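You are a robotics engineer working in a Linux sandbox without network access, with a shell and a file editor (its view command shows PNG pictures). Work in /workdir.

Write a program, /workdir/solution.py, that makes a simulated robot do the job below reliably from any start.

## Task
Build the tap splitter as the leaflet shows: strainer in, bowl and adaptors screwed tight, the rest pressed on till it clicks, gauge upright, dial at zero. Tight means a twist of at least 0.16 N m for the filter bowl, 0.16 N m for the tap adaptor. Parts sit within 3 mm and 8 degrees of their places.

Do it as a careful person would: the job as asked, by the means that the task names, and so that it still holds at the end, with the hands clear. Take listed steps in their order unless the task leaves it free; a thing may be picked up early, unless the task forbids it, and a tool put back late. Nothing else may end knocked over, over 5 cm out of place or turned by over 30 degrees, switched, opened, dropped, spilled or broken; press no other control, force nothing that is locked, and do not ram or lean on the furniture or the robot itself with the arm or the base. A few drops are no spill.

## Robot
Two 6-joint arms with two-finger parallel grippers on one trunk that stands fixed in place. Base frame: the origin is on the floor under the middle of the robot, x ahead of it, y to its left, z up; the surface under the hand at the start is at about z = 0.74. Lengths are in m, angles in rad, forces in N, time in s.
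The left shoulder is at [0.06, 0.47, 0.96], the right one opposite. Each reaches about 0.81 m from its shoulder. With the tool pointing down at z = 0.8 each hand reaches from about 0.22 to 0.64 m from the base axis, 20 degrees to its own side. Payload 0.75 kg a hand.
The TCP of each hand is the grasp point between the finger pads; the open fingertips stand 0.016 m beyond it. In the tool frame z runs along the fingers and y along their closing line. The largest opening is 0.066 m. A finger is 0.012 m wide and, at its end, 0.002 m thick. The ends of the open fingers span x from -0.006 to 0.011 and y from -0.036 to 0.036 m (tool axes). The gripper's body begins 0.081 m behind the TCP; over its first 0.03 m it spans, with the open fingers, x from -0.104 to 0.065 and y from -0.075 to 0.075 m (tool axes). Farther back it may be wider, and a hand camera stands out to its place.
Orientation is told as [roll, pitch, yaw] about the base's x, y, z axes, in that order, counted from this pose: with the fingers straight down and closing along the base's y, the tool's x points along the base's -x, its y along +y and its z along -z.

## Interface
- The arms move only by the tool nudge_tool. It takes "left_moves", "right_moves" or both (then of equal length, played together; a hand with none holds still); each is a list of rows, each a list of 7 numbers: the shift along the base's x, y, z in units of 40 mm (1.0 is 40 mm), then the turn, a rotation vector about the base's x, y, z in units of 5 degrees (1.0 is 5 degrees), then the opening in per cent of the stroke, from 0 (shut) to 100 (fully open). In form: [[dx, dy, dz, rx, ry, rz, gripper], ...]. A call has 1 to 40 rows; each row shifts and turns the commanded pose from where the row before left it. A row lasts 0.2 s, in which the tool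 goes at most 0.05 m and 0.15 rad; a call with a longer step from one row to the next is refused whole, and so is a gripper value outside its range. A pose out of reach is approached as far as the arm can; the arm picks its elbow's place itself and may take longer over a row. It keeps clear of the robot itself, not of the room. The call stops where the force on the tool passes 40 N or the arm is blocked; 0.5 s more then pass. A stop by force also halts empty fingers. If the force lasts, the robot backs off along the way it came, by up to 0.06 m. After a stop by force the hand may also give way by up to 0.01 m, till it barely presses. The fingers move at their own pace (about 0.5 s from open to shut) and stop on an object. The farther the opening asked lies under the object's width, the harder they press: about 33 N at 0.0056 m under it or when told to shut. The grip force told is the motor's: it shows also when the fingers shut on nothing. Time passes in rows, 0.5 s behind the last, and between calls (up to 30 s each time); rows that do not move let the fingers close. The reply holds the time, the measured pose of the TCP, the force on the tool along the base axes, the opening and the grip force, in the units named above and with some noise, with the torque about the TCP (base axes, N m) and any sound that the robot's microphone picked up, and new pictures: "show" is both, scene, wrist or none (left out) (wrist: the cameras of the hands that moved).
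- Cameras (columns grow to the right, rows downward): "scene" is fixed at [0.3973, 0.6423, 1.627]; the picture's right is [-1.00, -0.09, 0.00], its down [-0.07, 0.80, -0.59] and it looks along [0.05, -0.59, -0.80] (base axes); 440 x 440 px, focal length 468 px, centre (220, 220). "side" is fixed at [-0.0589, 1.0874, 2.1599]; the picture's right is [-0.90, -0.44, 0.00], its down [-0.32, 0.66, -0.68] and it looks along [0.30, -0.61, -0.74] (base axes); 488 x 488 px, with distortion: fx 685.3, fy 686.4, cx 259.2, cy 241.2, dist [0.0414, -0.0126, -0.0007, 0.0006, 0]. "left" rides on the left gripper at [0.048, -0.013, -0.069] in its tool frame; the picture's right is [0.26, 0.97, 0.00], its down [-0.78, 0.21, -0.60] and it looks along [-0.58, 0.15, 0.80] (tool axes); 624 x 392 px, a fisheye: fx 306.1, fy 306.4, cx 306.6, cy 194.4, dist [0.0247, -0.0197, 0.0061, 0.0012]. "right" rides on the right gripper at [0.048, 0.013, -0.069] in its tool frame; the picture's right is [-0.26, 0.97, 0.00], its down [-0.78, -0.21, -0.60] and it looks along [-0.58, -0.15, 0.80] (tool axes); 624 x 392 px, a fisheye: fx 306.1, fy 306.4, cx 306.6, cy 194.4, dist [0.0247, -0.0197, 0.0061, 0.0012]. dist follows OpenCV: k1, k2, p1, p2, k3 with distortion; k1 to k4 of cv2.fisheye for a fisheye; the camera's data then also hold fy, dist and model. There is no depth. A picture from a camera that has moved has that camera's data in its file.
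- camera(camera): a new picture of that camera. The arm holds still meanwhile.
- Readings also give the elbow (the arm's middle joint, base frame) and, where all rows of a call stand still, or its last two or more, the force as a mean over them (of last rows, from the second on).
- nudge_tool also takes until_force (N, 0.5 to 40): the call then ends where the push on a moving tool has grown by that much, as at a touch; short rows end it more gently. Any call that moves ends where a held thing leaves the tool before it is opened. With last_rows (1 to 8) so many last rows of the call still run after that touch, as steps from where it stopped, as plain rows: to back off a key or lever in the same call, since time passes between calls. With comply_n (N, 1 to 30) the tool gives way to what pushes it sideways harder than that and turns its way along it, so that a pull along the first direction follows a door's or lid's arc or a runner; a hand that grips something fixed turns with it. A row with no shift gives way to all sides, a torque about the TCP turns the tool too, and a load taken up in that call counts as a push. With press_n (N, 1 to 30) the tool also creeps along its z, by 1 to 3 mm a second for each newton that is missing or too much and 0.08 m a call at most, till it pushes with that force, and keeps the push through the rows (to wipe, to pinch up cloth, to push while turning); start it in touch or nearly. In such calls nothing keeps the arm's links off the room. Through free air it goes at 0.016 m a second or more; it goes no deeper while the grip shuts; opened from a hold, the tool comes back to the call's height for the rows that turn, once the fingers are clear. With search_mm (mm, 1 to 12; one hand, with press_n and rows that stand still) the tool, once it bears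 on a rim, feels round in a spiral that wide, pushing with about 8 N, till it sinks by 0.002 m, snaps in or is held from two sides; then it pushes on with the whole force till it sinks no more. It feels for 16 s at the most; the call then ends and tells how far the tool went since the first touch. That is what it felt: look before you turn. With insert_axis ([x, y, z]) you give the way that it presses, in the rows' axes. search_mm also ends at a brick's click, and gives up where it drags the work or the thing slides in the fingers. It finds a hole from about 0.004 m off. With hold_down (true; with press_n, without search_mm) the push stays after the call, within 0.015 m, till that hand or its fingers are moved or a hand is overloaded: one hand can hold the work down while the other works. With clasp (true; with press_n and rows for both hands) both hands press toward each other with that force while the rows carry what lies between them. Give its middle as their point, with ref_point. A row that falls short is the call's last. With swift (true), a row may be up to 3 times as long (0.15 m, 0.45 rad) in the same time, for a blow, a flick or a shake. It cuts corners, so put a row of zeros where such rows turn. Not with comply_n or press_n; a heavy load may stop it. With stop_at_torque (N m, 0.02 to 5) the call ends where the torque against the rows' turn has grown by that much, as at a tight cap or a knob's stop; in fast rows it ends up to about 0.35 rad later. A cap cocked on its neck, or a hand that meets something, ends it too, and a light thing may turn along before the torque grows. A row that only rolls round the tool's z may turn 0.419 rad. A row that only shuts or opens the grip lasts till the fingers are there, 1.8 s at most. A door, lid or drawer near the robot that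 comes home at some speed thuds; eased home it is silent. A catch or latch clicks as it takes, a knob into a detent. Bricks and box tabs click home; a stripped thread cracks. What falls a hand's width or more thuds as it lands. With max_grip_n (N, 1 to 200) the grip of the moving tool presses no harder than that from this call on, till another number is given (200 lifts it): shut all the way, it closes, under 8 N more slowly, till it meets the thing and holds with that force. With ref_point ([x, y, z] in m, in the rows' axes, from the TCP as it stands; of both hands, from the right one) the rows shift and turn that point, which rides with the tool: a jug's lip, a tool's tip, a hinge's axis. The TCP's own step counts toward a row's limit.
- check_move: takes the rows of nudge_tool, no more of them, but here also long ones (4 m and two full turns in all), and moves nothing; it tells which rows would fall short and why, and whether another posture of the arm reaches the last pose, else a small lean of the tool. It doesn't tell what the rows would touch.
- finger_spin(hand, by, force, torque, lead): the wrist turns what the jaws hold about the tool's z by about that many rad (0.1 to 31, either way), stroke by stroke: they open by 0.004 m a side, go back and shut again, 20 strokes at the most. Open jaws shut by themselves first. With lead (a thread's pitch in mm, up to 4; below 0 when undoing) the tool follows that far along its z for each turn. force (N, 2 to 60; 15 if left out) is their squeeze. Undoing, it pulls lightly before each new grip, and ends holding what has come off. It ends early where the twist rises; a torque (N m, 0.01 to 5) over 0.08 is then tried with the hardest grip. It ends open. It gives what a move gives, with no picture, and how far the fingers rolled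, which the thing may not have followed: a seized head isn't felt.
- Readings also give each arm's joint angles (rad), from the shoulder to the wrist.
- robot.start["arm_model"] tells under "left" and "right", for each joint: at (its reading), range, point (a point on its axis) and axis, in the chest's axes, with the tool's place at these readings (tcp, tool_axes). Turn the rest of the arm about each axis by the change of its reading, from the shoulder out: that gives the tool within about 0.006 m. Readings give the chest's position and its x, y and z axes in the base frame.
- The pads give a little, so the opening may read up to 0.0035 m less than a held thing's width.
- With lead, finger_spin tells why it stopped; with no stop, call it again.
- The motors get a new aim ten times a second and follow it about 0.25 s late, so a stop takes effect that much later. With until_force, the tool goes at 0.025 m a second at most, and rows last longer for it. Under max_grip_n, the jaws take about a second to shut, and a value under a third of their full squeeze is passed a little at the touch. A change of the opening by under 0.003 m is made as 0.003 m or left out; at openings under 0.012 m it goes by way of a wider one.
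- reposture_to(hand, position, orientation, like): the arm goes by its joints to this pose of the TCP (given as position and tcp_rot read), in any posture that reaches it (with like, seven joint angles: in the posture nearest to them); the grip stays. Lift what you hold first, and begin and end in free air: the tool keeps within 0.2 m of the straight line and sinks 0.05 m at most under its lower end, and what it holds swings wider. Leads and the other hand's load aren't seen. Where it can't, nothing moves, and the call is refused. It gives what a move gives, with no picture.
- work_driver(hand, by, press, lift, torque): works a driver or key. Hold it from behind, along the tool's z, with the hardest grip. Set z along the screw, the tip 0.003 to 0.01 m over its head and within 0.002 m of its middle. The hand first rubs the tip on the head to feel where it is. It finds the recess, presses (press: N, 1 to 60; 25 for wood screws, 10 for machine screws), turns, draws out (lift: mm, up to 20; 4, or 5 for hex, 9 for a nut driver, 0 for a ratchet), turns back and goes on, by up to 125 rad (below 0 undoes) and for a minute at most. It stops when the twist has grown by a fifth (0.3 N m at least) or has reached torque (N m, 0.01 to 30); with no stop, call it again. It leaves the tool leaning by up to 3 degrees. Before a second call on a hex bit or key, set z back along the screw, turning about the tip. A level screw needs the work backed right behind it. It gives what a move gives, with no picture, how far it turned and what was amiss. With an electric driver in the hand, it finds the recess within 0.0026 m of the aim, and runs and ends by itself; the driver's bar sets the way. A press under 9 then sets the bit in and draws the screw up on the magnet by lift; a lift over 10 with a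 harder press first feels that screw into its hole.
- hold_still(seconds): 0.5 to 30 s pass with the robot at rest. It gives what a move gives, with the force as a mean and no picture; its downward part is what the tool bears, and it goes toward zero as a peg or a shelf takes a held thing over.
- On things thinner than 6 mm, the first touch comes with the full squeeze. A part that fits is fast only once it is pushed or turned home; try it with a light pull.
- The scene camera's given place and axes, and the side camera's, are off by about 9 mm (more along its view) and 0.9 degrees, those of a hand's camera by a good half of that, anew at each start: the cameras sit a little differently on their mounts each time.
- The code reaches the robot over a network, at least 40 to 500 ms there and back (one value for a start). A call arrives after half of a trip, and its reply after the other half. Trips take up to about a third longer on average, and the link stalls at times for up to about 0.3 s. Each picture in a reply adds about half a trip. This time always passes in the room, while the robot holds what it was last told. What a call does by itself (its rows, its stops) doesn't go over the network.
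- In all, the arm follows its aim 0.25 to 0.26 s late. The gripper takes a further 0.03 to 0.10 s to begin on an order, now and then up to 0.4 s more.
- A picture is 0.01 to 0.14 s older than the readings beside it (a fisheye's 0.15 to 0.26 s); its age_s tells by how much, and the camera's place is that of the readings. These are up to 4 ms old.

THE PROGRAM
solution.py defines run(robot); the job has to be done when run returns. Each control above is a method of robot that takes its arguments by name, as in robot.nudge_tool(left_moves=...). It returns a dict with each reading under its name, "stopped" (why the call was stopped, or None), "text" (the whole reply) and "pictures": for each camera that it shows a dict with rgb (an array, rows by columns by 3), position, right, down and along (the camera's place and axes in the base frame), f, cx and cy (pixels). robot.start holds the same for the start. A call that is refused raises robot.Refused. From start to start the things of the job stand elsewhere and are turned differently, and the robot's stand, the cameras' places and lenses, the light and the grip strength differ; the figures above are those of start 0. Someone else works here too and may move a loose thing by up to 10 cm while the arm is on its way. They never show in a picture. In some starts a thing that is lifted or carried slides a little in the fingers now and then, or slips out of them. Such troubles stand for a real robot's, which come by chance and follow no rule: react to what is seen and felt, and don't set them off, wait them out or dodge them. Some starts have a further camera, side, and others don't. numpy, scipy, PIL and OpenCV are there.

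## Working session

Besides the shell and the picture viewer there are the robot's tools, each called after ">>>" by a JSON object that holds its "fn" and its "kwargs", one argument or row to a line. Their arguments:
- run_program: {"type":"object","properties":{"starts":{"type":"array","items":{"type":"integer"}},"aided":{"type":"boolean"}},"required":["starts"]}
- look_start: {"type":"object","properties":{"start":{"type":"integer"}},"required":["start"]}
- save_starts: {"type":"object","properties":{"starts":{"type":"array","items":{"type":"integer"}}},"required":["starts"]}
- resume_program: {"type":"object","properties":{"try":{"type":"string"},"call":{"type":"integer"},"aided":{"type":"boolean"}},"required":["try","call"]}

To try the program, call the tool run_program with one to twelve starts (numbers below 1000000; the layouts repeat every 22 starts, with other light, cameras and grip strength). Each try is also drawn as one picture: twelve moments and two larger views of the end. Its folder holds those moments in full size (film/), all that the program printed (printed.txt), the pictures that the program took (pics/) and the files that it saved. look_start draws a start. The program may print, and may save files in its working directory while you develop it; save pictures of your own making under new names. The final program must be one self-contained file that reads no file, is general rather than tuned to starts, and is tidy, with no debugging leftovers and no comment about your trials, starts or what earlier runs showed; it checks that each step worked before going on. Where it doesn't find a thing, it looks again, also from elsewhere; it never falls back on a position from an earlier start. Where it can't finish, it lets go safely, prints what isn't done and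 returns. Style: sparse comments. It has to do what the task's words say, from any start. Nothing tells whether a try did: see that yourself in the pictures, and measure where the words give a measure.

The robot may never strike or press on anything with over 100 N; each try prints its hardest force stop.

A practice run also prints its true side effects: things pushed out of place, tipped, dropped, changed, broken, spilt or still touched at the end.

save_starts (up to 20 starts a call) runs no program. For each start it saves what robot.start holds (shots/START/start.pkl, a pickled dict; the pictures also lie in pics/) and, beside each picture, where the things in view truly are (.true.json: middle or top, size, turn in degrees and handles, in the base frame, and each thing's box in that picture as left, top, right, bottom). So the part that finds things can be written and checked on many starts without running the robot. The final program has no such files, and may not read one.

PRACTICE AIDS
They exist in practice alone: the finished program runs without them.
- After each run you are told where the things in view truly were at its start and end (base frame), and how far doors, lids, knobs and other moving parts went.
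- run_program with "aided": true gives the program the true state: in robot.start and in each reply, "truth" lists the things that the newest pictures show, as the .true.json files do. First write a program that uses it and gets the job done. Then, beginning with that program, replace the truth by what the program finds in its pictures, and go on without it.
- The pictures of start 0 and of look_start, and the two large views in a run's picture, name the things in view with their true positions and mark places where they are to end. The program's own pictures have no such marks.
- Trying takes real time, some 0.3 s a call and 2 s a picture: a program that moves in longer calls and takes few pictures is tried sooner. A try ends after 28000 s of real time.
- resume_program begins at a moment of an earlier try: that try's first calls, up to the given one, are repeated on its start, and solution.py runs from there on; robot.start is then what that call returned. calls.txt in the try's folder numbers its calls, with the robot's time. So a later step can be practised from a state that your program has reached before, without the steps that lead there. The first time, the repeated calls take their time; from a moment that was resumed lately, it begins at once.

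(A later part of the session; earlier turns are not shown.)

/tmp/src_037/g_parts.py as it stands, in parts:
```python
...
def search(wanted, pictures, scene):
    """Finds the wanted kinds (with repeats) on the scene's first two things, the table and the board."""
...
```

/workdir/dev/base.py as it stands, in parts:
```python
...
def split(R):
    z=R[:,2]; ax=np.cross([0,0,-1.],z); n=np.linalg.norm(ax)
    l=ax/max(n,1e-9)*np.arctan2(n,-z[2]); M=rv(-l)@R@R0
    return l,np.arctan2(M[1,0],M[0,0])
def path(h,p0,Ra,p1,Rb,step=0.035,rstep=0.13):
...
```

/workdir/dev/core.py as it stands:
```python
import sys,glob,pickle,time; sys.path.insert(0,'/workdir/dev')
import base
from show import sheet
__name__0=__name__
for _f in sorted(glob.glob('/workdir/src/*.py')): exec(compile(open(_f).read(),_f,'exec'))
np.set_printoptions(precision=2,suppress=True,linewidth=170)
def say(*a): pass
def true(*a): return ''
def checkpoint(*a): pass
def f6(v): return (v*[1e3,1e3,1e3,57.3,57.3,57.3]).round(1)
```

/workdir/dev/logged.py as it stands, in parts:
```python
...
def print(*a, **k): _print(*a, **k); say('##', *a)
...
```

>>> {"fn": "run_program", "kwargs": {
  "starts": [56,57,58,59,60,61,62,63,64,65,66,67],
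  "aided": false
}}

```text
start 56: the program ran to its end; ended at 1598 s after 634 calls; force stops 0; side effects: none; picture: runs/039_start56/film.png
truly, at the start (base frame, m): mesh strainer middle [0.448, 0.365, 0.765], turned 66.0 degrees; filter bowl middle [0.511, 0.369, 0.762], turned 156.0 degrees; tap adaptor middle [0.479, -0.232, 0.76], turned -103.0 degrees; tap adaptor middle [0.584, -0.236, 0.754], turned 112.0 degrees; tap adaptor middle [0.477, -0.463, 0.754], turned 121.0 degrees; valve handle middle [0.675, 0.257, 0.75], turned -112.0 degrees; valve handle middle [0.706, 0.479, 0.75], turned -22.0 degrees; valve handle middle [0.687, 0.394, 0.75], turned 112.0 degrees; timer dial middle [0.5, 0.255, 0.749], turned 37.0 degrees; pressure gauge middle [0.605, 0.455, 0.755], turned 124.0 degrees; hose connector middle [0.394, -0.178, 0.754], turned -107.0 degrees; sprinkler head middle [0.686, -0.381, 0.764], turned 45.0 degrees; spray nozzle middle [0.422, -0.285, 0.754], turned -99.0 degrees
truly, at the end (base frame, m): mesh strainer middle [0.555, 0.168, 0.815], turned -175.0 degrees; filter bowl middle [0.555, 0.168, 0.82], turned 74.0 degrees; tap adaptor middle [0.45, 0.01, 0.81], turned 8.0 degrees; tap adaptor middle [0.45, -0.13, 0.81], turned -4.0 degrees; tap adaptor middle [0.45, -0.06, 0.81], turned -17.0 degrees; valve handle middle [0.505, -0.06, 0.799], turned 90.0 degrees; valve handle middle [0.505, -0.13, 0.799], turned -90.0 degrees; valve handle middle [0.505, 0.01, 0.799], turned 90.0 degrees; timer dial middle [0.55, 0.088, 0.804], turned -90.0 degrees; pressure gauge middle [0.559, -0.095, 0.811], turned -90.0 degrees; hose connector middle [0.45, 0.01, 0.844], turned -95.0 degrees; sprinkler head middle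 [0.45, -0.06, 0.833], turned 75.0 degrees; spray nozzle middle [0.449, -0.13, 0.846], turned 101.0 degrees
The tap splitter is built.

start 57: the program ran to its end; ended at 1983 s after 770 calls; force stops 0; side effects: none; picture: runs/039_start57/film.png
truly, at the start (base frame, m): mesh strainer middle [0.329, 0.107, 0.765], turned 165.0 degrees; filter bowl middle [0.411, 0.237, 0.762], turned 128.0 degrees; tap adaptor middle [0.529, -0.399, 0.754], turned 152.0 degrees; tap adaptor middle [0.498, -0.504, 0.754], turned -9.0 degrees; tap adaptor middle [0.477, -0.376, 0.754], turned 4.0 degrees; valve handle middle [0.661, 0.355, 0.75], turned -137.0 degrees; valve handle middle [0.622, -0.07, 0.75], turned -65.0 degrees; valve handle middle [0.65, 0.27, 0.75], turned -164.0 degrees; timer dial middle [0.484, 0.138, 0.749], turned -81.0 degrees; pressure gauge middle [0.556, 0.32, 0.755], turned 51.0 degrees; hose connector middle [0.333, -0.321, 0.754], turned 96.0 degrees; sprinkler head middle [0.318, -0.216, 0.764], turned 173.0 degrees; spray nozzle middle [0.544, -0.585, 0.753], turned -2.0 degrees
truly, at the end (base frame, m): mesh strainer middle [0.555, 0.018, 0.815], turned -125.0 degrees; filter bowl middle [0.555, 0.018, 0.82], turned 32.0 degrees; tap adaptor middle [0.45, -0.21, 0.81], turned 75.0 degrees; tap adaptor middle [0.45, -0.14, 0.81], turned 137.0 degrees; tap adaptor middle [0.45, -0.28, 0.81], turned -119.0 degrees; valve handle middle [0.505, -0.14, 0.799], turned 89.0 degrees; valve handle middle [0.655, -0.007, 0.75], turned -61.0 degrees; valve handle middle [0.505, -0.21, 0.799], turned -91.0 degrees; timer dial middle [0.484, 0.138, 0.749], turned -81.0 degrees; pressure gauge middle [0.556, 0.32, 0.755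], turned 51.0 degrees; hose connector middle [0.333, -0.321, 0.754], turned 96.0 degrees; sprinkler head middle [0.318, -0.216, 0.764], turned 173.0 degrees; spray nozzle middle [0.544, -0.585, 0.753], turned -2.0 degrees; spare tape roll middle [0.515, 0.695, 0.764], turned -90.0 degrees
Trouble: the bowl sits too far off in the fingers
Trouble: no handle is in sight and in reach
Trouble: no handle is in sight and in reach
Trouble: no handle is in sight and in reach
Trouble: no handle is in sight and in reach
Trouble: no handle is in sight and in reach
Trouble: no handle is in sight and in reach
Trouble: no handle is in sight and in reach
Trouble: no handle is in sight and in reach
Trouble: no handle is in sight and in reach
Not done: handle, gauge, dial, connector, sprinkler, nozzle

start 58: the program ran to its end; ended at 1850 s after 641 calls; force stops 0; side effects: none; picture: runs/039_start58/film.png
truly, at the start (base frame, m): mesh strainer middle [0.322, 0.341, 0.765], turned 119.0 degrees; filter bowl middle [0.403, 0.45, 0.762], turned 3.0 degrees; tap adaptor middle [0.467, -0.267, 0.754], turned -158.0 degrees; tap adaptor middle [0.577, -0.248, 0.754], turned 67.0 degrees; tap adaptor middle [0.756, -0.289, 0.754], turned -37.0 degrees; valve handle middle [0.733, 0.542, 0.75], turned -100.0 degrees; valve handle middle [0.587, 0.429, 0.75], turned -133.0 degrees; valve handle middle [0.689, 0.483, 0.75], turned -91.0 degrees; timer dial middle [0.542, 0.328, 0.749], turned -39.0 degrees; pressure gauge middle [0.715, 0.344, 0.755], turned -104.0 degrees; hose connector middle [0.309, -0.287, 0.754], turned 124.0 degrees; sprinkler head middle [0.522, -0.149, 0.764], turned 47.0 degrees; spray nozzle middle [0.536, -0.43, 0.754],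 turned 108.0 degrees
truly, at the end (base frame, m): mesh strainer middle [0.555, 0.218, 0.815], turned -76.0 degrees; filter bowl middle [0.555, 0.218, 0.82], turned 15.0 degrees; tap adaptor middle [0.45, -0.01, 0.81], turned 137.0 degrees; tap adaptor middle [0.45, -0.08, 0.81], turned 97.0 degrees; tap adaptor middle [0.45, 0.06, 0.81], turned 136.0 degrees; valve handle middle [0.505, -0.01, 0.799], turned -91.0 degrees; valve handle middle [0.505, 0.06, 0.799], turned -90.0 degrees; valve handle middle [0.505, -0.08, 0.799], turned 90.0 degrees; timer dial middle [0.55, 0.138, 0.804], turned -90.0 degrees; pressure gauge middle [0.559, -0.045, 0.811], turned -90.0 degrees; hose connector middle [0.449, 0.06, 0.844], turned -105.0 degrees; sprinkler head middle [0.45, -0.01, 0.833], turned 16.0 degrees; spray nozzle middle [0.449, -0.08, 0.845], turned 73.0 degrees
The tap splitter is built.

start 59: the program ran to its end; ended at 1716 s after 691 calls; force stops 0; side effects: none; picture: runs/039_start59/film.png
truly, at the start (base frame, m): mesh strainer middle [0.505, 0.235, 0.765], turned -168.0 degrees; filter bowl middle [0.386, 0.179, 0.762], turned 44.0 degrees; tap adaptor middle [0.407, -0.267, 0.754], turned -97.0 degrees; tap adaptor middle [0.452, -0.364, 0.754], turned 95.0 degrees; tap adaptor middle [0.587, -0.463, 0.754], turned -42.0 degrees; valve handle middle [0.416, 0.311, 0.75], turned -84.0 degrees; valve handle middle [0.657, 0.373, 0.75], turned 154.0 degrees; valve handle middle [0.734, 0.421, 0.75], turned 140.0 degrees; timer dial middle [0.591, 0.198, 0.749], turned 14.0 degrees; pressure gauge middle [0.504, 0.327, 0.755], turned 102.0 degrees; hose connector middle [0.546, -0.289, 0.754], turned 75.0 degrees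; sprinkler head middle [0.616, -0.181, 0.764], turned 90.0 degrees; spray nozzle middle [0.679, -0.423, 0.754], turned 136.0 degrees
truly, at the end (base frame, m): mesh strainer middle [0.555, 0.118, 0.815], turned -111.0 degrees; filter bowl middle [0.555, 0.118, 0.82], turned -179.0 degrees; tap adaptor middle [0.45, -0.11, 0.81], turned 18.0 degrees; tap adaptor middle [0.45, -0.04, 0.81], turned -82.0 degrees; tap adaptor middle [0.45, -0.18, 0.81], turned -57.0 degrees; valve handle middle [0.505, -0.11, 0.799], turned 90.0 degrees; valve handle middle [0.505, -0.18, 0.799], turned 90.0 degrees; timer dial middle [0.55, 0.038, 0.804], turned -90.0 degrees; pressure gauge middle [0.559, -0.145, 0.811], turned -90.0 degrees; hose connector middle [0.449, -0.04, 0.844], turned 144.0 degrees; sprinkler head middle [0.45, -0.11, 0.833], turned -165.0 degrees; spray nozzle middle [0.449, -0.18, 0.846], turned 107.0 degrees; spare tape roll middle [0.515, 0.795, 0.764], turned -90.0 degrees
Trouble: the handle slid in the fingers
The tap splitter is built.

start 60: the program ran to its end; ended at 1799 s after 719 calls; force stops 1, the hardest at 40 N; side effects: none; picture: runs/039_start60/film.png
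truly, at the start (base frame, m): mesh strainer middle [0.343, 0.178, 0.765], turned 153.0 degrees; filter bowl middle [0.496, 0.301, 0.762], turned 119.0 degrees; tap adaptor middle [0.526, -0.346, 0.754], turned -8.0 degrees; tap adaptor middle [0.49, -0.416, 0.754], turned 85.0 degrees; tap adaptor middle [0.278, -0.45, 0.754], turned 179.0 degrees; valve handle middle [0.659, 0.384, 0.75], turned 136.0 degrees; valve handle middle [0.488, 0.376, 0.75], turned 139.0 degrees; valve handle middle [0.59, 0.111, 0.75], turned -170.0 degrees; timer dial middle [0.614, 0.23, 0.749], turned -108.0 degrees; pressure gauge middle [0.503, 0.082, 0.755], turned 3.0 degrees; hose connector middle [0.705, -0.535, 0.754], turned -129.0 degrees; sprinkler head middle [0.404, -0.345, 0.764], turned -28.0 degrees; spray nozzle middle [0.597, -0.384, 0.754], turned 27.0 degrees
truly, at the end (base frame, m): mesh strainer middle [0.555, 0.018, 0.815], turned 76.0 degrees; filter bowl middle [0.555, 0.018, 0.82], turned 179.0 degrees; tap adaptor middle [0.45, -0.28, 0.81], turned 78.0 degrees; tap adaptor middle [0.45, -0.21, 0.81], turned 165.0 degrees; tap adaptor middle [0.45, -0.14, 0.81], turned -136.0 degrees; valve handle middle [0.505, -0.21, 0.799], turned 90.0 degrees; valve handle middle [0.505, -0.14, 0.799], turned -90.0 degrees; valve handle middle [0.505, -0.28, 0.799], turned 90.0 degrees; timer dial middle [0.55, -0.062, 0.804], turned -90.0 degrees; pressure gauge middle [0.559, -0.245, 0.811], turned -90.0 degrees; hose connector middle [0.45, -0.141, 0.844], turned 31.0 degrees; sprinkler head middle [0.45, -0.21, 0.833], turned -164.0 degrees; spray nozzle middle [0.449, -0.28, 0.846], turned 157.0 degrees; spare tape roll middle [0.515, 0.695, 0.764], turned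 -90.0 degrees
The tap splitter is built.

start 61: the program ran to its end; ended at 1539 s after 648 calls; force stops 1, the hardest at 40 N; side effects: none; picture: runs/039_start61/film.png
truly, at the start (base frame, m): mesh strainer middle [0.449, 0.137, 0.765], turned 94.0 degrees; filter bowl middle [0.41, 0.214, 0.762], turned 7.0 degrees; tap adaptor middle [0.377, -0.407, 0.754], turned -162.0 degrees; tap adaptor middle [0.559, -0.419, 0.754], turned -39.0 degrees; tap adaptor middle [0.488, -0.5, 0.754], turned 80.0 degrees; valve handle middle [0.577, 0.26, 0.75], turned -139.0 degrees; valve handle middle [0.352, 0.277, 0.75], turned -99.0 degrees; valve handle middle [0.344, 0.041, 0.75], turned -16.0 degrees; timer dial middle [0.591, 0.113, 0.749], turned 93.0 degrees; pressure gauge middle [0.497, 0.298, 0.755], turned -79.0 degrees; hose connector middle [0.619, -0.466, 0.754], turned -90.0 degrees; sprinkler head middle [0.706, -0.498, 0.764], turned 74.0 degrees; spray nozzle middle [0.316, -0.454, 0.754], turned 106.0 degrees
truly, at the end (base frame, m): mesh strainer middle [0.555, 0.018, 0.815], turned 143.0 degrees; filter bowl middle [0.555, 0.018, 0.82], turned 172.0 degrees; tap adaptor middle [0.45, -0.14, 0.81], turned -119.0 degrees; tap adaptor middle [0.45, -0.28, 0.81], turned -75.0 degrees; tap adaptor middle [0.45, -0.21, 0.81], turned -60.0 degrees; valve handle middle [0.505, -0.28, 0.799], turned 90.0 degrees; valve handle middle [0.505, -0.21, 0.799], turned -90.0 degrees; valve handle middle [0.505, -0.14, 0.799], turned 90.0 degrees; timer dial middle [0.55, -0.062, 0.804], turned -90.0 degrees; pressure gauge middle [0.559, -0.245, 0.811], turned -90.0 degrees; hose connector middle [0.45, -0.141, 0.844],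 turned -78.0 degrees; sprinkler head middle [0.45, -0.211, 0.833], turned 163.0 degrees; spray nozzle middle [0.449, -0.28, 0.846], turned 59.0 degrees; spare tape roll middle [0.515, 0.695, 0.764], turned -90.0 degrees
The tap splitter is built.

start 62: the program ran to its end; ended at 1800 s after 668 calls; force stops 0; side effects: none; picture: runs/039_start62/film.png
truly, at the start (base frame, m): mesh strainer middle [0.464, 0.263, 0.765], turned -169.0 degrees; filter bowl middle [0.375, 0.331, 0.762], turned -20.0 degrees; tap adaptor middle [0.31, -0.2, 0.754], turned -52.0 degrees; tap adaptor middle [0.401, -0.236, 0.754], turned -71.0 degrees; tap adaptor middle [0.644, -0.437, 0.754], turned 35.0 degrees; valve handle middle [0.598, 0.248, 0.75], turned 61.0 degrees; valve handle middle [0.665, 0.26, 0.75], turned 158.0 degrees; valve handle middle [0.635, 0.144, 0.75], turned -31.0 degrees; timer dial middle [0.532, 0.217, 0.749], turned -117.0 degrees; pressure gauge middle [0.577, 0.373, 0.755], turned -22.0 degrees; hose connector middle [0.513, -0.295, 0.754], turned 98.0 degrees; sprinkler head middle [0.727, -0.435, 0.764], turned 136.0 degrees; spray nozzle middle [0.35, -0.375, 0.754], turned -167.0 degrees
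truly, at the end (base frame, m): mesh strainer middle [0.555, 0.119, 0.815], turned 84.0 degrees; filter bowl middle [0.555, 0.118, 0.82], turned 105.0 degrees; tap adaptor middle [0.45, -0.04, 0.81], turned -106.0 degrees; tap adaptor middle [0.45, -0.18, 0.81], turned 86.0 degrees; tap adaptor middle [0.45, -0.11, 0.81], turned 133.0 degrees; valve handle middle [0.505, -0.11, 0.799], turned -90.0 degrees; valve handle middle [0.505, -0.18, 0.799], turned -90.0 degrees; valve handle middle [0.505, -0.04, 0.799], turned -90.0 degrees; timer dial middle [0.55, 0.038, 0.804], turned -90.0 degrees; pressure gauge middle [0.559, -0.145, 0.811], turned -90.0 degrees; hose connector middle [0.449, -0.04, 0.845], turned 153.0 degrees; sprinkler head middle [0.45, -0.11, 0.833], turned -135.0 degrees; spray nozzle middle [0.449, -0.18, 0.845], turned 41.0 degrees; spare tape roll middle [0.515, 0.795, 0.764], turned -90.0 degrees
The tap splitter is built.

start 63: the program ran to its end; ended at 1832 s after 738 calls; force stops 0; side effects: none; picture: runs/039_start63/film.png
truly, at the start (base frame, m): mesh strainer middle [0.48, 0.174, 0.765], turned -84.0 degrees; filter bowl middle [0.355, 0.171, 0.762], turned 10.0 degrees; tap adaptor middle [0.416, -0.364, 0.754], turned 33.0 degrees; tap adaptor middle [0.545, -0.408, 0.754], turned -127.0 degrees; tap adaptor middle [0.386, -0.465, 0.754], turned -43.0 degrees; valve handle middle [0.736, 0.468, 0.75], turned 61.0 degrees; valve handle middle [0.689, 0.333, 0.75], turned -177.0 degrees; valve handle middle [0.647, 0.114, 0.75], turned -74.0 degrees; timer dial middle [0.61, 0.184, 0.749], turned -17.0 degrees; pressure gauge middle [0.518, 0.276, 0.755], turned -171.0 degrees; hose connector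 middle [0.76, -0.438, 0.754], turned 27.0 degrees; sprinkler head middle [0.62, -0.503, 0.764], turned -96.0 degrees; spray nozzle middle [0.616, -0.298, 0.754], turned 68.0 degrees
truly, at the end (base frame, m): mesh strainer middle [0.555, 0.068, 0.815], turned -146.0 degrees; filter bowl middle [0.555, 0.068, 0.82], turned -179.0 degrees; tap adaptor middle [0.45, -0.23, 0.81], turned -119.0 degrees; tap adaptor middle [0.45, -0.09, 0.81], turned 11.0 degrees; tap adaptor middle [0.45, -0.16, 0.81], turned -94.0 degrees; valve handle middle [0.505, -0.23, 0.799], turned -90.0 degrees; valve handle middle [0.505, -0.16, 0.799], turned 90.0 degrees; valve handle middle [0.505, -0.09, 0.799], turned -90.0 degrees; timer dial middle [0.55, -0.012, 0.804], turned -91.0 degrees; pressure gauge middle [0.559, -0.195, 0.811], turned -90.0 degrees; hose connector middle [0.449, -0.09, 0.844], turned 159.0 degrees; sprinkler head middle [0.45, -0.16, 0.833], turned 37.0 degrees; spray nozzle middle [0.449, -0.23, 0.846], turned 51.0 degrees; spare tape roll middle [0.515, 0.745, 0.764], turned -90.0 degrees
The tap splitter is built.

start 64: the program ran to its end; ended at 1740 s after 737 calls; force stops 1, the hardest at 40 N; side effects: none; picture: runs/039_start64/film.png
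truly, at the start (base frame, m): mesh strainer middle [0.407, 0.15, 0.765], turned 66.0 degrees; filter bowl middle [0.388, 0.369, 0.762], turned 165.0 degrees; tap adaptor middle [0.324, -0.209, 0.754], turned 72.0 degrees; tap adaptor middle [0.39, -0.214, 0.754], turned 57.0 degrees; tap adaptor middle [0.509, -0.491, 0.754], turned -60.0 degrees; valve handle middle [0.534, 0.557, 0.75], turned 74.0 degrees; valve handle middle [0.687, 0.528, 0.75], turned 87.0 degrees; valve handle middle [0.466, 0.38, 0.75], turned 114.0 degrees; timer dial middle [0.535, 0.29, 0.749], turned -104.0 degrees; pressure gauge middle [0.617, 0.324, 0.755], turned -102.0 degrees; hose connector middle [0.58, -0.23, 0.754], turned 174.0 degrees; sprinkler head middle [0.517, -0.302, 0.764], turned 95.0 degrees; spray nozzle middle [0.664, -0.429, 0.753], turned -4.0 degrees; leaflet middle [0.746, 0.031, 0.873], turned -82.0 degrees
truly, at the end (base frame, m): mesh strainer middle [0.555, 0.168, 0.815], turned 63.0 degrees; filter bowl middle [0.555, 0.168, 0.82], turned -73.0 degrees; tap adaptor middle [0.45, -0.06, 0.81], turned -152.0 degrees; tap adaptor middle [0.45, -0.13, 0.81], turned 14.0 degrees; tap adaptor middle [0.45, 0.01, 0.81], turned -120.0 degrees; valve handle middle [0.505, -0.06, 0.799], turned -90.0 degrees; valve handle middle [0.505, -0.13, 0.799], turned -90.0 degrees; valve handle middle [0.505, 0.01, 0.799], turned -90.0 degrees; timer dial middle [0.55, 0.088, 0.804], turned -90.0 degrees; pressure gauge middle [0.559, -0.095, 0.811], turned -90.0 degrees; hose connector middle [0.449, 0.01, 0.845], turned -80.0 degrees; sprinkler head middle [0.45, -0.06, 0.833], turned -41.0 degrees; spray nozzle middle [0.45, -0.131, 0.846], turned 156.0 degrees
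The tap splitter is built.

start 65: the program ran to its end; ended at 1584 s after 621 calls; force stops 0; side effects: none; picture: runs/039_start65/film.png
truly, at the start (base frame, m): mesh strainer middle [0.358, 0.238, 0.765], turned 96.0 degrees; filter bowl middle [0.347, 0.348, 0.762], turned 174.0 degrees; tap adaptor middle [0.422, -0.228, 0.754], turned -61.0 degrees; tap adaptor middle [0.596, -0.41, 0.754], turned 150.0 degrees; tap adaptor middle [0.467, -0.4, 0.754], turned 27.0 degrees; valve handle middle [0.648, 0.374, 0.75], turned -177.0 degrees; valve handle middle [0.717, 0.355, 0.75], turned 56.0 degrees; valve handle middle [0.556, 0.391, 0.75], turned 179.0 degrees; timer dial middle [0.528, 0.241, 0.749], turned -128.0 degrees; pressure gauge middle [0.486, 0.473, 0.755], turned -21.0 degrees; hose connector middle [0.344, -0.481, 0.754], turned 83.0 degrees; sprinkler head middle [0.759, -0.353, 0.764], turned -78.0 degrees; spray nozzle middle [0.598, -0.293, 0.754], turned -152.0 degrees
truly, at the end (base frame, m): mesh strainer middle [0.555, 0.167, 0.815], turned -160.0 degrees; filter bowl middle [0.555, 0.168, 0.82], turned -45.0 degrees; tap adaptor middle [0.45, -0.06, 0.81], turned -106.0 degrees; tap adaptor middle [0.45, 0.01, 0.81], turned -60.0 degrees; tap adaptor middle [0.45, -0.13, 0.81], turned 102.0 degrees; valve handle middle [0.505, -0.06, 0.799], turned 90.0 degrees; valve handle middle [0.505, -0.13, 0.799], turned 89.0 degrees; valve handle middle [0.505, 0.01, 0.799], turned -90.0 degrees; timer dial middle [0.55, 0.088, 0.804], turned -90.0 degrees; pressure gauge middle [0.559, -0.095, 0.811], turned -90.0 degrees; hose connector middle [0.45, 0.009, 0.844], turned -106.0 degrees; sprinkler head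 middle [0.45, -0.06, 0.833], turned -83.0 degrees; spray nozzle middle [0.45, -0.131, 0.846], turned 167.0 degrees
The tap splitter is built.

start 66: the program ran to its end; ended at 1552 s after 626 calls; force stops 0; side effects: none; picture: runs/039_start66/film.png
truly, at the start (base frame, m): mesh strainer middle [0.278, 0.171, 0.765], turned -138.0 degrees; filter bowl middle [0.509, 0.266, 0.762], turned 129.0 degrees; tap adaptor middle [0.399, -0.141, 0.754], turned 8.0 degrees; tap adaptor middle [0.619, -0.219, 0.754], turned -152.0 degrees; tap adaptor middle [0.412, -0.459, 0.754], turned -61.0 degrees; valve handle middle [0.65, 0.376, 0.75], turned -132.0 degrees; valve handle middle [0.407, 0.236, 0.75], turned -118.0 degrees; valve handle middle [0.469, 0.337, 0.75], turned -176.0 degrees; timer dial middle [0.586, 0.262, 0.749], turned -3.0 degrees; pressure gauge middle [0.583, 0.342, 0.755], turned -9.0 degrees; hose connector middle [0.544, -0.466, 0.754], turned 16.0 degrees; sprinkler head middle [0.6, -0.343, 0.764], turned -8.0 degrees; spray nozzle middle [0.388, -0.311, 0.754], turned 97.0 degrees
truly, at the end (base frame, m): mesh strainer middle [0.555, 0.168, 0.815], turned 74.0 degrees; filter bowl middle [0.555, 0.168, 0.82], turned -1.0 degrees; tap adaptor middle [0.45, -0.13, 0.81], turned 136.0 degrees; tap adaptor middle [0.45, -0.06, 0.81], turned -180.0 degrees; tap adaptor middle [0.45, 0.01, 0.81], turned -119.0 degrees; valve handle middle [0.505, -0.13, 0.799], turned 90.0 degrees; valve handle middle [0.505, -0.06, 0.799], turned -90.0 degrees; valve handle middle [0.505, 0.01, 0.799], turned -91.0 degrees; timer dial middle [0.55, 0.088, 0.804], turned -90.0 degrees; pressure gauge middle [0.559, -0.095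, 0.811], turned -90.0 degrees; hose connector middle [0.449, 0.011, 0.845], turned -75.0 degrees; sprinkler head middle [0.45, -0.06, 0.833], turned 22.0 degrees; spray nozzle middle [0.449, -0.13, 0.846], turned -93.0 degrees
The tap splitter is built.

start 67: the program ran to its end; ended at 1734 s after 690 calls; force stops 1, the hardest at 40 N; side effects: none; picture: runs/039_start67/film.png
truly, at the start (base frame, m): mesh strainer middle [0.402, 0.2, 0.765], turned -178.0 degrees; filter bowl middle [0.389, 0.275, 0.762], turned -129.0 degrees; tap adaptor middle [0.492, -0.202, 0.754], turned 35.0 degrees; tap adaptor middle [0.56, -0.201, 0.754], turned 42.0 degrees; tap adaptor middle [0.445, -0.355, 0.754], turned -45.0 degrees; valve handle middle [0.582, 0.402, 0.75], turned 179.0 degrees; valve handle middle [0.715, 0.409, 0.75], turned 137.0 degrees; valve handle middle [0.667, 0.334, 0.75], turned -154.0 degrees; timer dial middle [0.578, 0.292, 0.749], turned -157.0 degrees; pressure gauge middle [0.503, 0.467, 0.755], turned 51.0 degrees; hose connector middle [0.599, -0.394, 0.754], turned 87.0 degrees; sprinkler head middle [0.316, -0.17, 0.764], turned 163.0 degrees; spray nozzle middle [0.69, -0.377, 0.754], turned 95.0 degrees
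truly, at the end (base frame, m): mesh strainer middle [0.555, 0.168, 0.815], turned -55.0 degrees; filter bowl middle [0.555, 0.168, 0.82], turned -14.0 degrees; tap adaptor middle [0.45, -0.06, 0.81], turned 136.0 degrees; tap adaptor middle [0.45, -0.13, 0.81], turned 55.0 degrees; tap adaptor middle [0.45, 0.01, 0.81], turned -60.0 degrees; valve handle middle [0.505, 0.01, 0.799], turned -90.0 degrees; valve handle middle [0.505, -0.13, 0.799], turned 90.0 degrees; valve handle middle [0.505, -0.06, 0.799], turned 90.0 degrees; timer dial middle [0.55, 0.088, 0.804], turned -90.0 degrees; pressure gauge middle [0.559, -0.095, 0.811], turned -90.0 degrees; hose connector middle [0.45, 0.01, 0.844], turned -106.0 degrees; sprinkler head middle [0.45, -0.06, 0.833], turned -78.0 degrees; spray nozzle middle [0.45, -0.131, 0.845], turned -176.0 degrees
The tap splitter is built.
```

View /workdir/runs/039_start59/film.png

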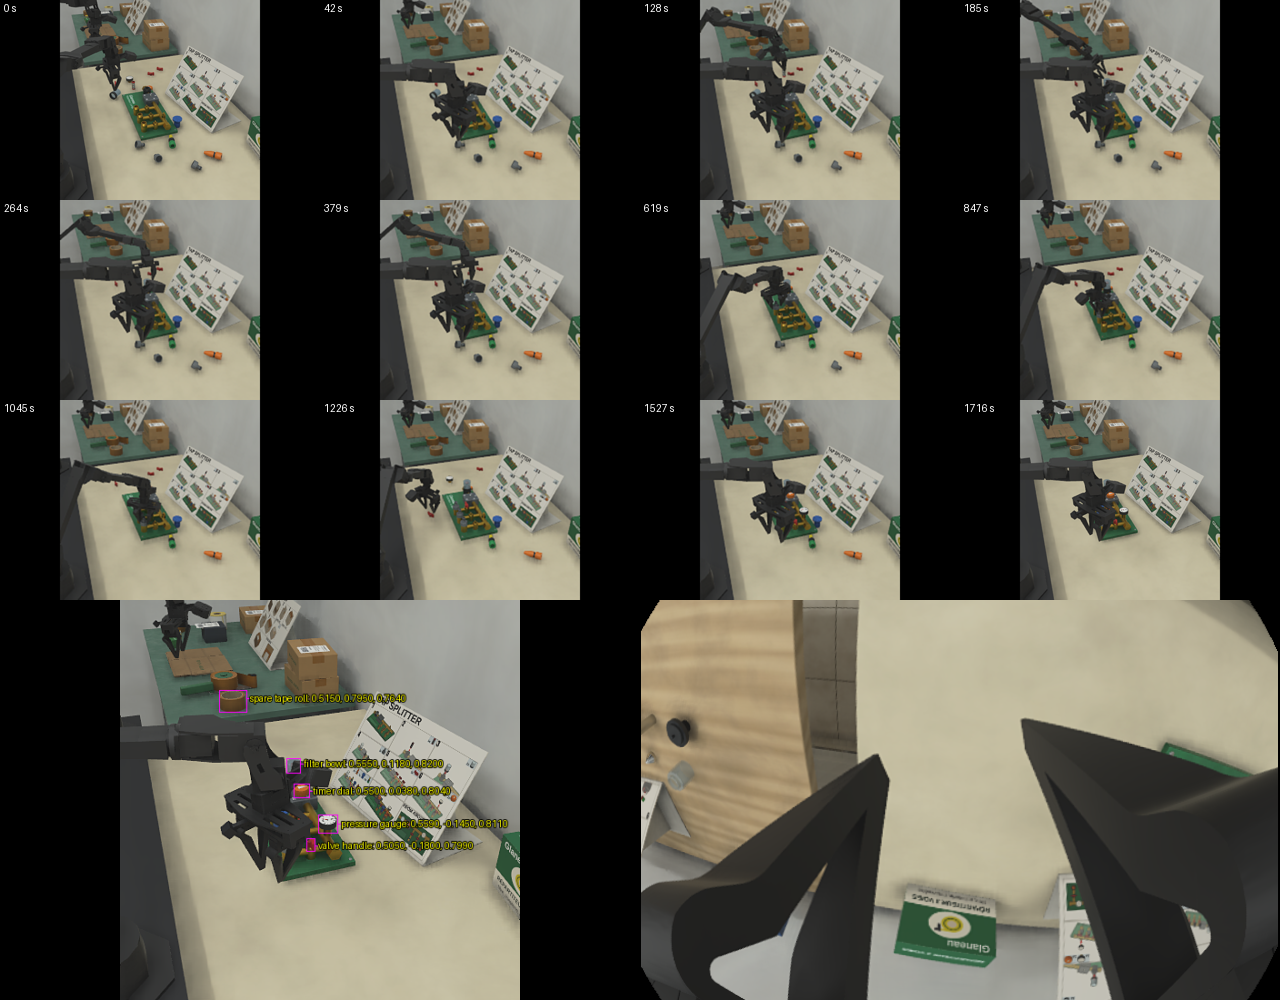

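```bash
cd /workdir; ls runs/039_start59/pics | grep png | tail -22 | tr '\n' ' '; echo; ls runs/039_start57/pics | grep png | sed -n '15,40p' | tr '\n' ' '; echo; sed -n '30,90p' runs/039_start57/calls.txt | awk '{printf "%s:%s:%s ", $1,$2,substr($4,1,3)}'
```

```text
657_right.png 659_right.png 664_right.png 666_right.png 671_right.png 673_right.png 677_right.png 688_right.png 690_right.png 695_right.png 698_right.png 700_right.png 709_right.png 711_right.png 717_right.png 719_right.png 724_right.png 726_right.png 731_right.png 733_right.png 736_right.png 749_right.png 
033_right.png 035_right.png 038_right.png 040_right.png 043_right.png 045_right.png 051_right.png 056_left.png 062_left.png 065_left.png 068_left.png 075_left.png 078_left.png 085_left.png 087_left.png 093_left.png 098_left.png 101_left.png 106_left.png 108_left.png 113_left.png 211_left.png 216_right.png 223_right.png 225_right.png 230_right.png 
30:64.6:nud 31:64.7:cam 32:68.6:nud 33:68.7:cam 34:71.0:nud 35:71.1:cam 36:75.2:nud 37:106.0:rep 38:110.2:nud 39:110.2:cam 40:116.0:nud 41:116.9:rep 42:121.1:nud 43:121.2:cam 44:123.0:nud 45:124.4:nud 46:126.2:nud 47:128.1:nud 48:128.2:cam 49:132.3:nud 50:132.4:cam 51:134.4:nud 52:136.2:nud 53:136.3:cam 54:138.4:nud 55:139.6:nud 56:140.8:nud 57:141.8:nud 58:143.7:nud 59:143.8:cam 60:149.0:nud 61:149.1:cam 62:150.9:nud 63:152.5:nud 64:153.9:nud 65:155.1:nud 66:157.0:nud 67:157.1:cam 68:164.6:nud 69:164.7:cam 70:166.5:nud 71:175.2:nud 72:176.2:nud 73:176.3:cam 74:178.2:nud 75:179.8:nud 76:181.8:nud 77:183.7:nud 78:183.8:cam 79:188.7:nud 80:188.8:cam 81:190.6:nud 82:192.0:nud 83:193.3:nud 84:195.1:nud 85:195.2:cam 86:198.5:nud 87:198.6:cam 88:200.5:nud 89:202.3:nud 90:204.1:nud 
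```

```bash
cd /workdir; cat > dev/tile.py <<'EOF'
import cv2,numpy as np,sys,glob
run=sys.argv[1]; ims=[]
for i in sys.argv[2:]:
    f=glob.glob(f'/workdir/runs/{run}/pics/{i}_*.png')[0]
    ims.append(cv2.putText(cv2.imread(f),f.split('/')[-1],(10,20),0,0.6,(0,255,255),1))
if len(ims)%2: ims.append(ims[0]*0)
cv2.imwrite('/workdir/view/v.png',np.vstack([np.hstack(ims[i:i+2]) for i in range(0,len(ims),2)]))
EOF
python3 dev/tile.py 039_start59 677 690 698 749; cp view/v.png view/v59.png; python3 dev/tile.py 039_start57 043 045 051 056; ls runs/039_start57/pics | grep png | sed -n '4,18p' | tr '\n' ' '
```

```text
000_side.png 003_left.png 007_right.png 010_left.png 013_left.png 015_left.png 018_left.png 020_left.png 023_left.png 025_left.png 030_right.png 033_right.png 035_right.png 038_right.png 040_right.png 
```

View /workdir/view/v59.png

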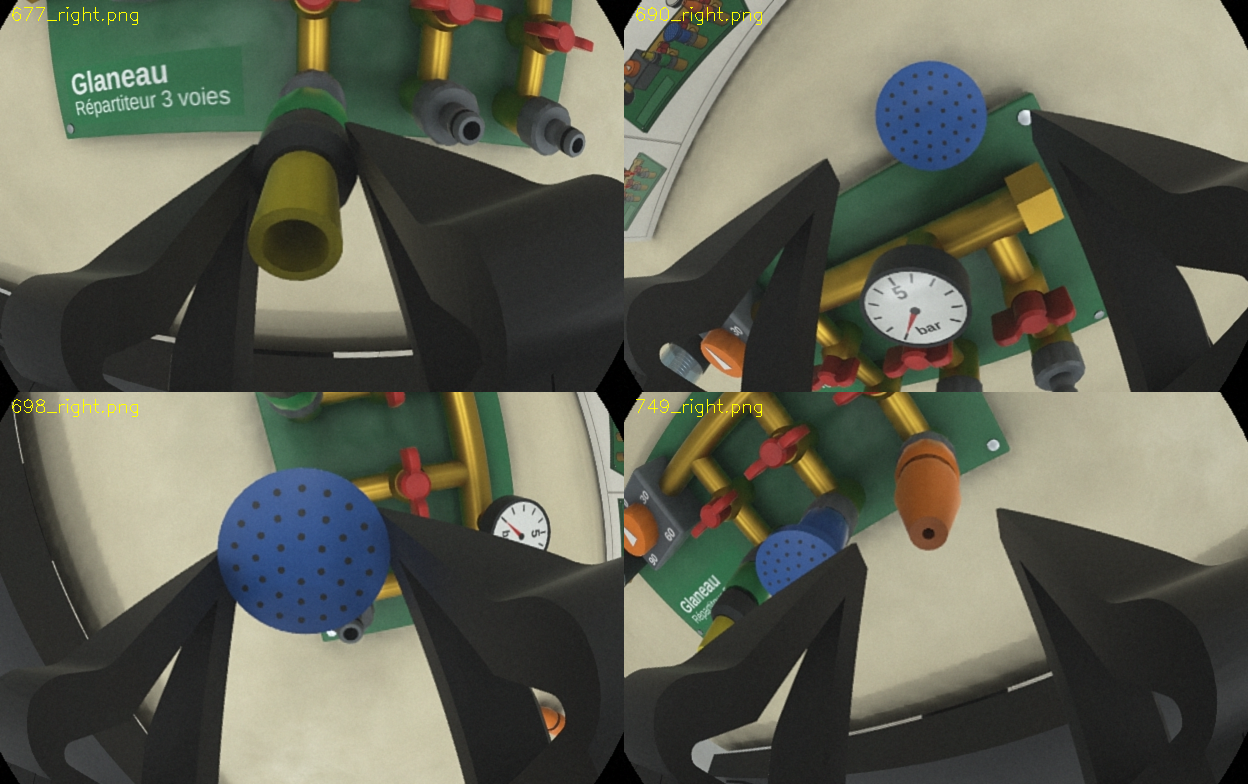

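View /workdir/view/v.png

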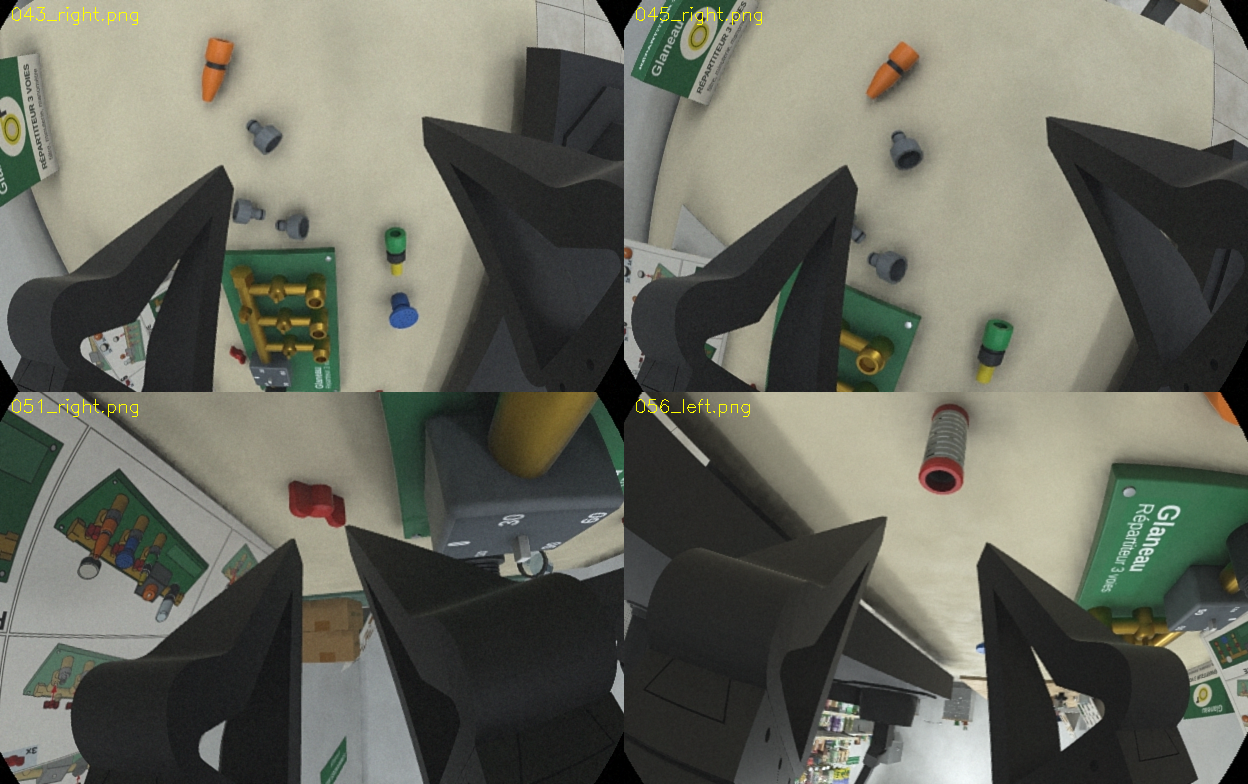

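```bash
cd /workdir; grep -n "dbg$" src/i_work.py | cut -c1-210 | head -30; for r in runs/03[4-6]_*; do grep -h -i "reloc\|moved\|seen " $r/printed.txt | head -1; done | head -5; sed -n 20,60p dev/replay.py
```

```text
57:        say('stock', [(p.kind, p.middle.round(3).tolist(), round(float(p.score), 2)) for p in self.parts if not p.mounted])  # dbg
133:        say('  relocate', part.kind, f6(between(part.pose, seen.pose)), round(seen.score, 2), true(seen))  # dbg
137:            say('   search', f6(between(part.pose, seen.pose)), round(seen.score, 2), true(seen))  # dbg
162:        centre = pose(apply(inv(self.hold), PAD))  # dbg
163:        say('  in hand', f6(between(self.hold @ centre, inv(picture.tool) @ at @ centre)), np.round([s for s, a in fits], 2), true(Part(part.kind, at, 0)))  # dbg
188:        say('  grip', f6(between(tool, arm.tool())), arm.opening, round(move.opening, 4), arm.reply[arm.hand + '_grip_force'])  # dbg
215:        say('  set down', f6(between(tool, arm.tool())), round(angle(at[:3, 2], move.place[:3, 2]) / DEG, 1))  # dbg
242:            say('  board', f6(between(self.board @ step.seat, seat)))  # dbg
255:        say('   at', f6(between(tool, self.arm.tool())), state(self.arm), peek(self))  # dbg
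279:            self.height(tool)  # dbg
304:            say('   twist', round((turns[0] - turns[done]) / DEG), f6(between(arm.tool(way[done]), arm.tool())), state(arm), peek(self, part))  # dbg
317:        say('  strokes', round(angle(grasp[:3, 2], -Z) / DEG), round(np.ptp(turns) / DEG))  # dbg
337:        say('  total', round(part.turned / DEG), stalls, tight)  # dbg
357:        say('  inspect', part.kind, f6(off), round(seen.score, 2), true(seen))  # dbg
384:        cost = _  # dbg
385:        say(step.kind, round(cost, 1), [(m.arm.hand, round(angle(m.tool[:3, 2], -Z) / DEG) if m.tool is not None else None, round(apply(m.grasp, PAD)[2] * 1e3)) for m in moves])  # dbg
416:                say('fetch', part.kind, part.middle, bool(moves))  # dbg
456:        checkpoint(builder)  # dbg
460:            checkpoint(builder)  # dbg
        def call(**kw):
            assert self.log[self.i][0]==name,(self.i,name,self.log[self.i][0])
            self.i+=1; return self.reply(self.i-1)
        return call
    def rest(self,bench):
        """all later pictures"""
        out=[]
        for i in range(self.i,len(self.log)):
            n,kw,_=self.log[i]; r=self.reply(i)
            if n=='camera':
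                arm=[a for a in bench.arms if a.hand==kw['camera']]
                if arm: out.append(Picture(r['pictures'][arm[0].hand],arm[0])); out[-1].call=i+1
            elif 'left_position' in r:
                for a in bench.arms: a.take(r)
        return out
def truth(s):
    seen={}
    for f in glob.glob(f'/workdir/shots/{s}/pics/*.true.json'):
        for t in json.load(open(f))['things']: seen[(t['name'],tuple(t['centre']))]=t
    return list(seen.values())
NAME={'mesh strainer':'strainer','filter bowl':'bowl','tap adaptor':'adaptor','valve handle':'handle','timer dial':'dial','pressure gauge':'gauge','hose connector':'connector','sprinkler head':'sprinkler','spray nozzle':'nozzle'}
import core
class _U(pickle.Unpickler):
    def persistent_load(self,k):
        return None if k=='robot' else getattr(core,k[2:]) if k[0]=='c' or k[2:].isupper() else SHAPES[k[2:]]
def state(run,n=36): return _U(open(f'/workdir/runs/{run}/state{n}.pkl','rb')).load()[0]
def f6(v): return (v*[1e3,1e3,1e3,57.3,57.3,57.3]).round(1)
def pictures(run):
    """the pictures of a run after its calibration, by file number; with the truth of aided runs"""
    R=Replay(run); b=state(run,36); R.i=36; out={}
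    for i in range(36,len(R.log)):
        n,kw,r=R.log[i]
        if n=='camera':
            arm=[a for a in b.arms if a.hand==kw['camera']][0]; r=R.reply(i)
            p=Picture(r['pictures'][arm.hand],arm); p.truth=r.get('truth'); p.call=i+1
            out[int(os.path.basename(r['pictures'][arm.hand]['file']).split('_')[0])]=p
        elif 'left_position' in r:
            for a in b.arms: a.take(r)
    return b,out
def hover(run,n): return _U(open(f'/workdir/runs/{run}/state{n}.pkl','rb')).load()
def crop(p,items,centre,half=70,scale=4,plain=False):
```

```bash
cd /workdir; python3 - <<'EOF'
import glob,re
for r in sorted(glob.glob('runs/03[1-6]_*')):
    L=open(r+'/printed.txt').read().split('\n'); out=[]
    n=0
    for i,l in enumerate(L):
        if ' relocate ' in l: n+=1
        m=re.search(r'   search \[\s*(\S+)\s+(\S+)',l)
        if m and (float(m[1])**2+float(m[2])**2)**.5>25:
            prev=[k for k in L[max(0,i-3):i] if 'set down' in k]
            out.append('%s#%d(%s,%s)%s'%(L[i-1].split('relocate')[1].split()[0],n,m[1],m[2],'sd' if prev else ''))
    print(r[5:],out,end='; ')
EOF
```

```text
031_start0 []; 031_start3 []; 032_start3 []; 032_start4 []; 032_start5 []; 032_start7 []; Traceback (most recent call last):
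  File "<stdin>", line 3, in <module>
FileNotFoundError: [Errno 2] No such file or directory: 'runs/033_start2/printed.txt'
```

```bash
cd /workdir; python3 - <<'EOF'
import glob,re,os
for r in sorted(glob.glob('runs/03[1-6]_*')):
    if not os.path.exists(r+'/printed.txt'): continue
    L=open(r+'/printed.txt').read().split('\n'); out=[]
    n=0
    for i,l in enumerate(L):
        if ' relocate ' in l: n+=1
        m=re.search(r' search \[\s*(\S+)\s+(\S+)',l)
        if m and (float(m[1])**2+float(m[2])**2)**.5>25:
            prev=[k for k in L[max(0,i-3):i] if 'set down' in k]
            out.append('%s#%d(%s,%s)%s'%(L[i-1].split('relocate')[1].split()[0],n,m[1],m[2],'sd' if prev else ''))
    print(r[5:],out,end='; ')
EOF
```

```text
031_start0 []; 031_start3 []; 032_start3 []; 032_start4 []; 032_start5 []; 032_start7 []; 034_start10 []; 034_start11 []; 034_start13 []; 034_start19 []; 034_start2 []; 034_start9 []; 035_start1 []; 035_start12 []; 035_start13 []; 035_start14 []; 035_start19 []; 035_start6 []; 035_start8 []; 035_start9 []; 036_start22 []; 036_start24 []; 036_start26 []; 036_start27 []; 036_start33 []; 036_start35 []; 036_start37 []; 036_start38 []; 036_start39 []; 036_start40 []; 036_start42 []; 036_start43 []; 
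```

```bash
cd /workdir; grep -h -B1 " search " runs/03[1-6]_*/printed.txt | cut -c1-110 | head -24; grep -c " search " runs/03[1-6]_*/printed.txt | grep -v ":0" | cut -c6- | tr '\n' ' '
```

```text
(no output)
```

```bash
cd /workdir; sed -n 128,142p src/i_work.py; grep -h "relocate" runs/036_start37/printed.txt | head -3 | cut -c1-140; python3 - <<'EOF'
import glob,re,os
for r in sorted(glob.glob('runs/03[1-6]_*')):
    if not os.path.exists(r+'/printed.txt'): continue
    L=open(r+'/printed.txt').read().split('\n'); out=[]
    n=0
    for i,l in enumerate(L):
        if 'relocate ' in l: n+=1
        m=re.search(r'search \[\s*(\S+)\s+(\S+)',l)
        if m and (float(m[1])**2+float(m[2])**2)**.5>25:
            prev=[k for k in L[max(0,i-3):i] if 'set down' in k]
            out.append('%s#%d(%s,%s)%s'%(L[i-1].split('relocate')[1].split()[0],n,m[1],m[2],'sd' if prev else ''))
    print(r[5:],out,end='; ')
EOF
```

```text
    def relocate(self, part):
        """Looks at a lying part and fits it anew. Tells whether it lies about as it was thought to."""
        picture, scene = self.shoot(self.arm), [GROUND] + self.scene(part)
        seen = refit(part.kind, part.pose, [picture], [picture.backdrop(scene)], scene, (10, 5, 3, 2))
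        say('  relocate', part.kind, f6(between(part.pose, seen.pose)), round(seen.score, 2), true(seen))  # dbg
        if seen.score < SURE * SCORES[part.kind]:
            others = [p for p in search([part.kind], [picture], scene) if p.score > seen.score + 0.08]
            seen = (others + [seen])[0]
            say('   search', f6(between(part.pose, seen.pose)), round(seen.score, 2), true(seen))  # dbg
        if seen.score < SEEN * SCORES[part.kind]:
            self.lose(part)
            return False
        change, part.pose = between(part.pose, seen.pose), seen.pose
        return norm(change[:3]) < 0.008 and norm(change[3:]) < 12 * DEG
031_start0 []; 031_start3 []; 032_start3 []; 032_start4 []; 032_start5 []; 032_start7 []; 034_start10 []; 034_start11 []; 034_start13 []; 034_start19 []; 034_start2 []; 034_start9 []; 035_start1 []; 035_start12 []; 035_start13 []; 035_start14 []; 035_start19 []; 035_start6 []; 035_start8 []; 035_start9 []; 036_start22 []; 036_start24 []; 036_start26 []; 036_start27 []; 036_start33 []; 036_start35 []; 036_start37 []; 036_start38 []; 036_start39 []; 036_start40 []; 036_start42 []; 036_start43 []; 
```

```bash
cd /workdir; wc runs/036_start37/*.txt; ls runs/036_start37 | head -12; cat dev/see.sh
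```

```text
  671  2684 15149 runs/036_start37/calls.txt
  451  7530 35646 runs/036_start37/dbg.txt
    1     5    27 runs/036_start37/printed.txt
 1123 10219 50822 total
calls.txt
dbg.txt
film
film.png
log.pkl
pics
printed.txt
solution.py
state130.pkl
state209.pkl
state268.pkl
state329.pkl
#!/bin/bash
# see.sh run start from to
awk -v a=$3 -v b=$4 '$1>=a && $1<=b' /workdir/runs/$1_start$2/dbg.txt | grep -v "checkpoint${5:+\\|$5}" | sed 's/T\[\([-0-9. ]*\) \([0-9.]*\)\]/z\2/; s/the force on the tool passed its limit//; s/(the rea.*//; s/\(settle . \[[^]]*\]\).*/\1/' | uniq -f2 | cut -c1-140
```

```bash
cd /workdir; python3 - <<'EOF'
import glob,re,os
for r in sorted(glob.glob('runs/03[1-6]_*')):
    if not os.path.exists(r+'/dbg.txt'): continue
    L=open(r+'/dbg.txt').read().split('\n'); out=[]
    n=0
    for i,l in enumerate(L):
        if 'relocate ' in l: n+=1
        m=re.search(r'search \[\s*(\S+)\s+(\S+)',l)
        if m and (float(m[1])**2+float(m[2])**2)**.5>25:
            prev=[k for k in L[max(0,i-3):i] if 'set down' in k]
            out.append('%s#%d(%s,%s)%s'%(L[i-1].split('relocate')[1].split()[0],n,m[1],m[2],'sd' if prev else ''))
    print(r[5:],*out,end='; ')
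EOF
```

```text
031_start0; 031_start3 adaptor#9(22.6,77.2) adaptor#14(23.5,-16.4); 032_start3; 032_start4; 032_start5; 032_start7 handle#24(5.3,-76.3); 034_start10; 034_start11 sprinkler#37(-8.3,-100.); 034_start13; 034_start19; 034_start2; 034_start9; 035_start1; 035_start12; 035_start13 handle#15(-55.2,-8.4); 035_start14 bowl#4(74.3,9.7); 035_start19; 035_start6 bowl#4(40.2,94.3); 035_start8; 035_start9; 036_start22; 036_start24; 036_start26; 036_start27; 036_start33; 036_start35 dial#24(-14.5,53.9) dial#25(-8.4,30.1); 036_start37 connector#27(65.,0.3); 036_start38; 036_start39; 036_start40; 036_start42; 036_start43; 
```

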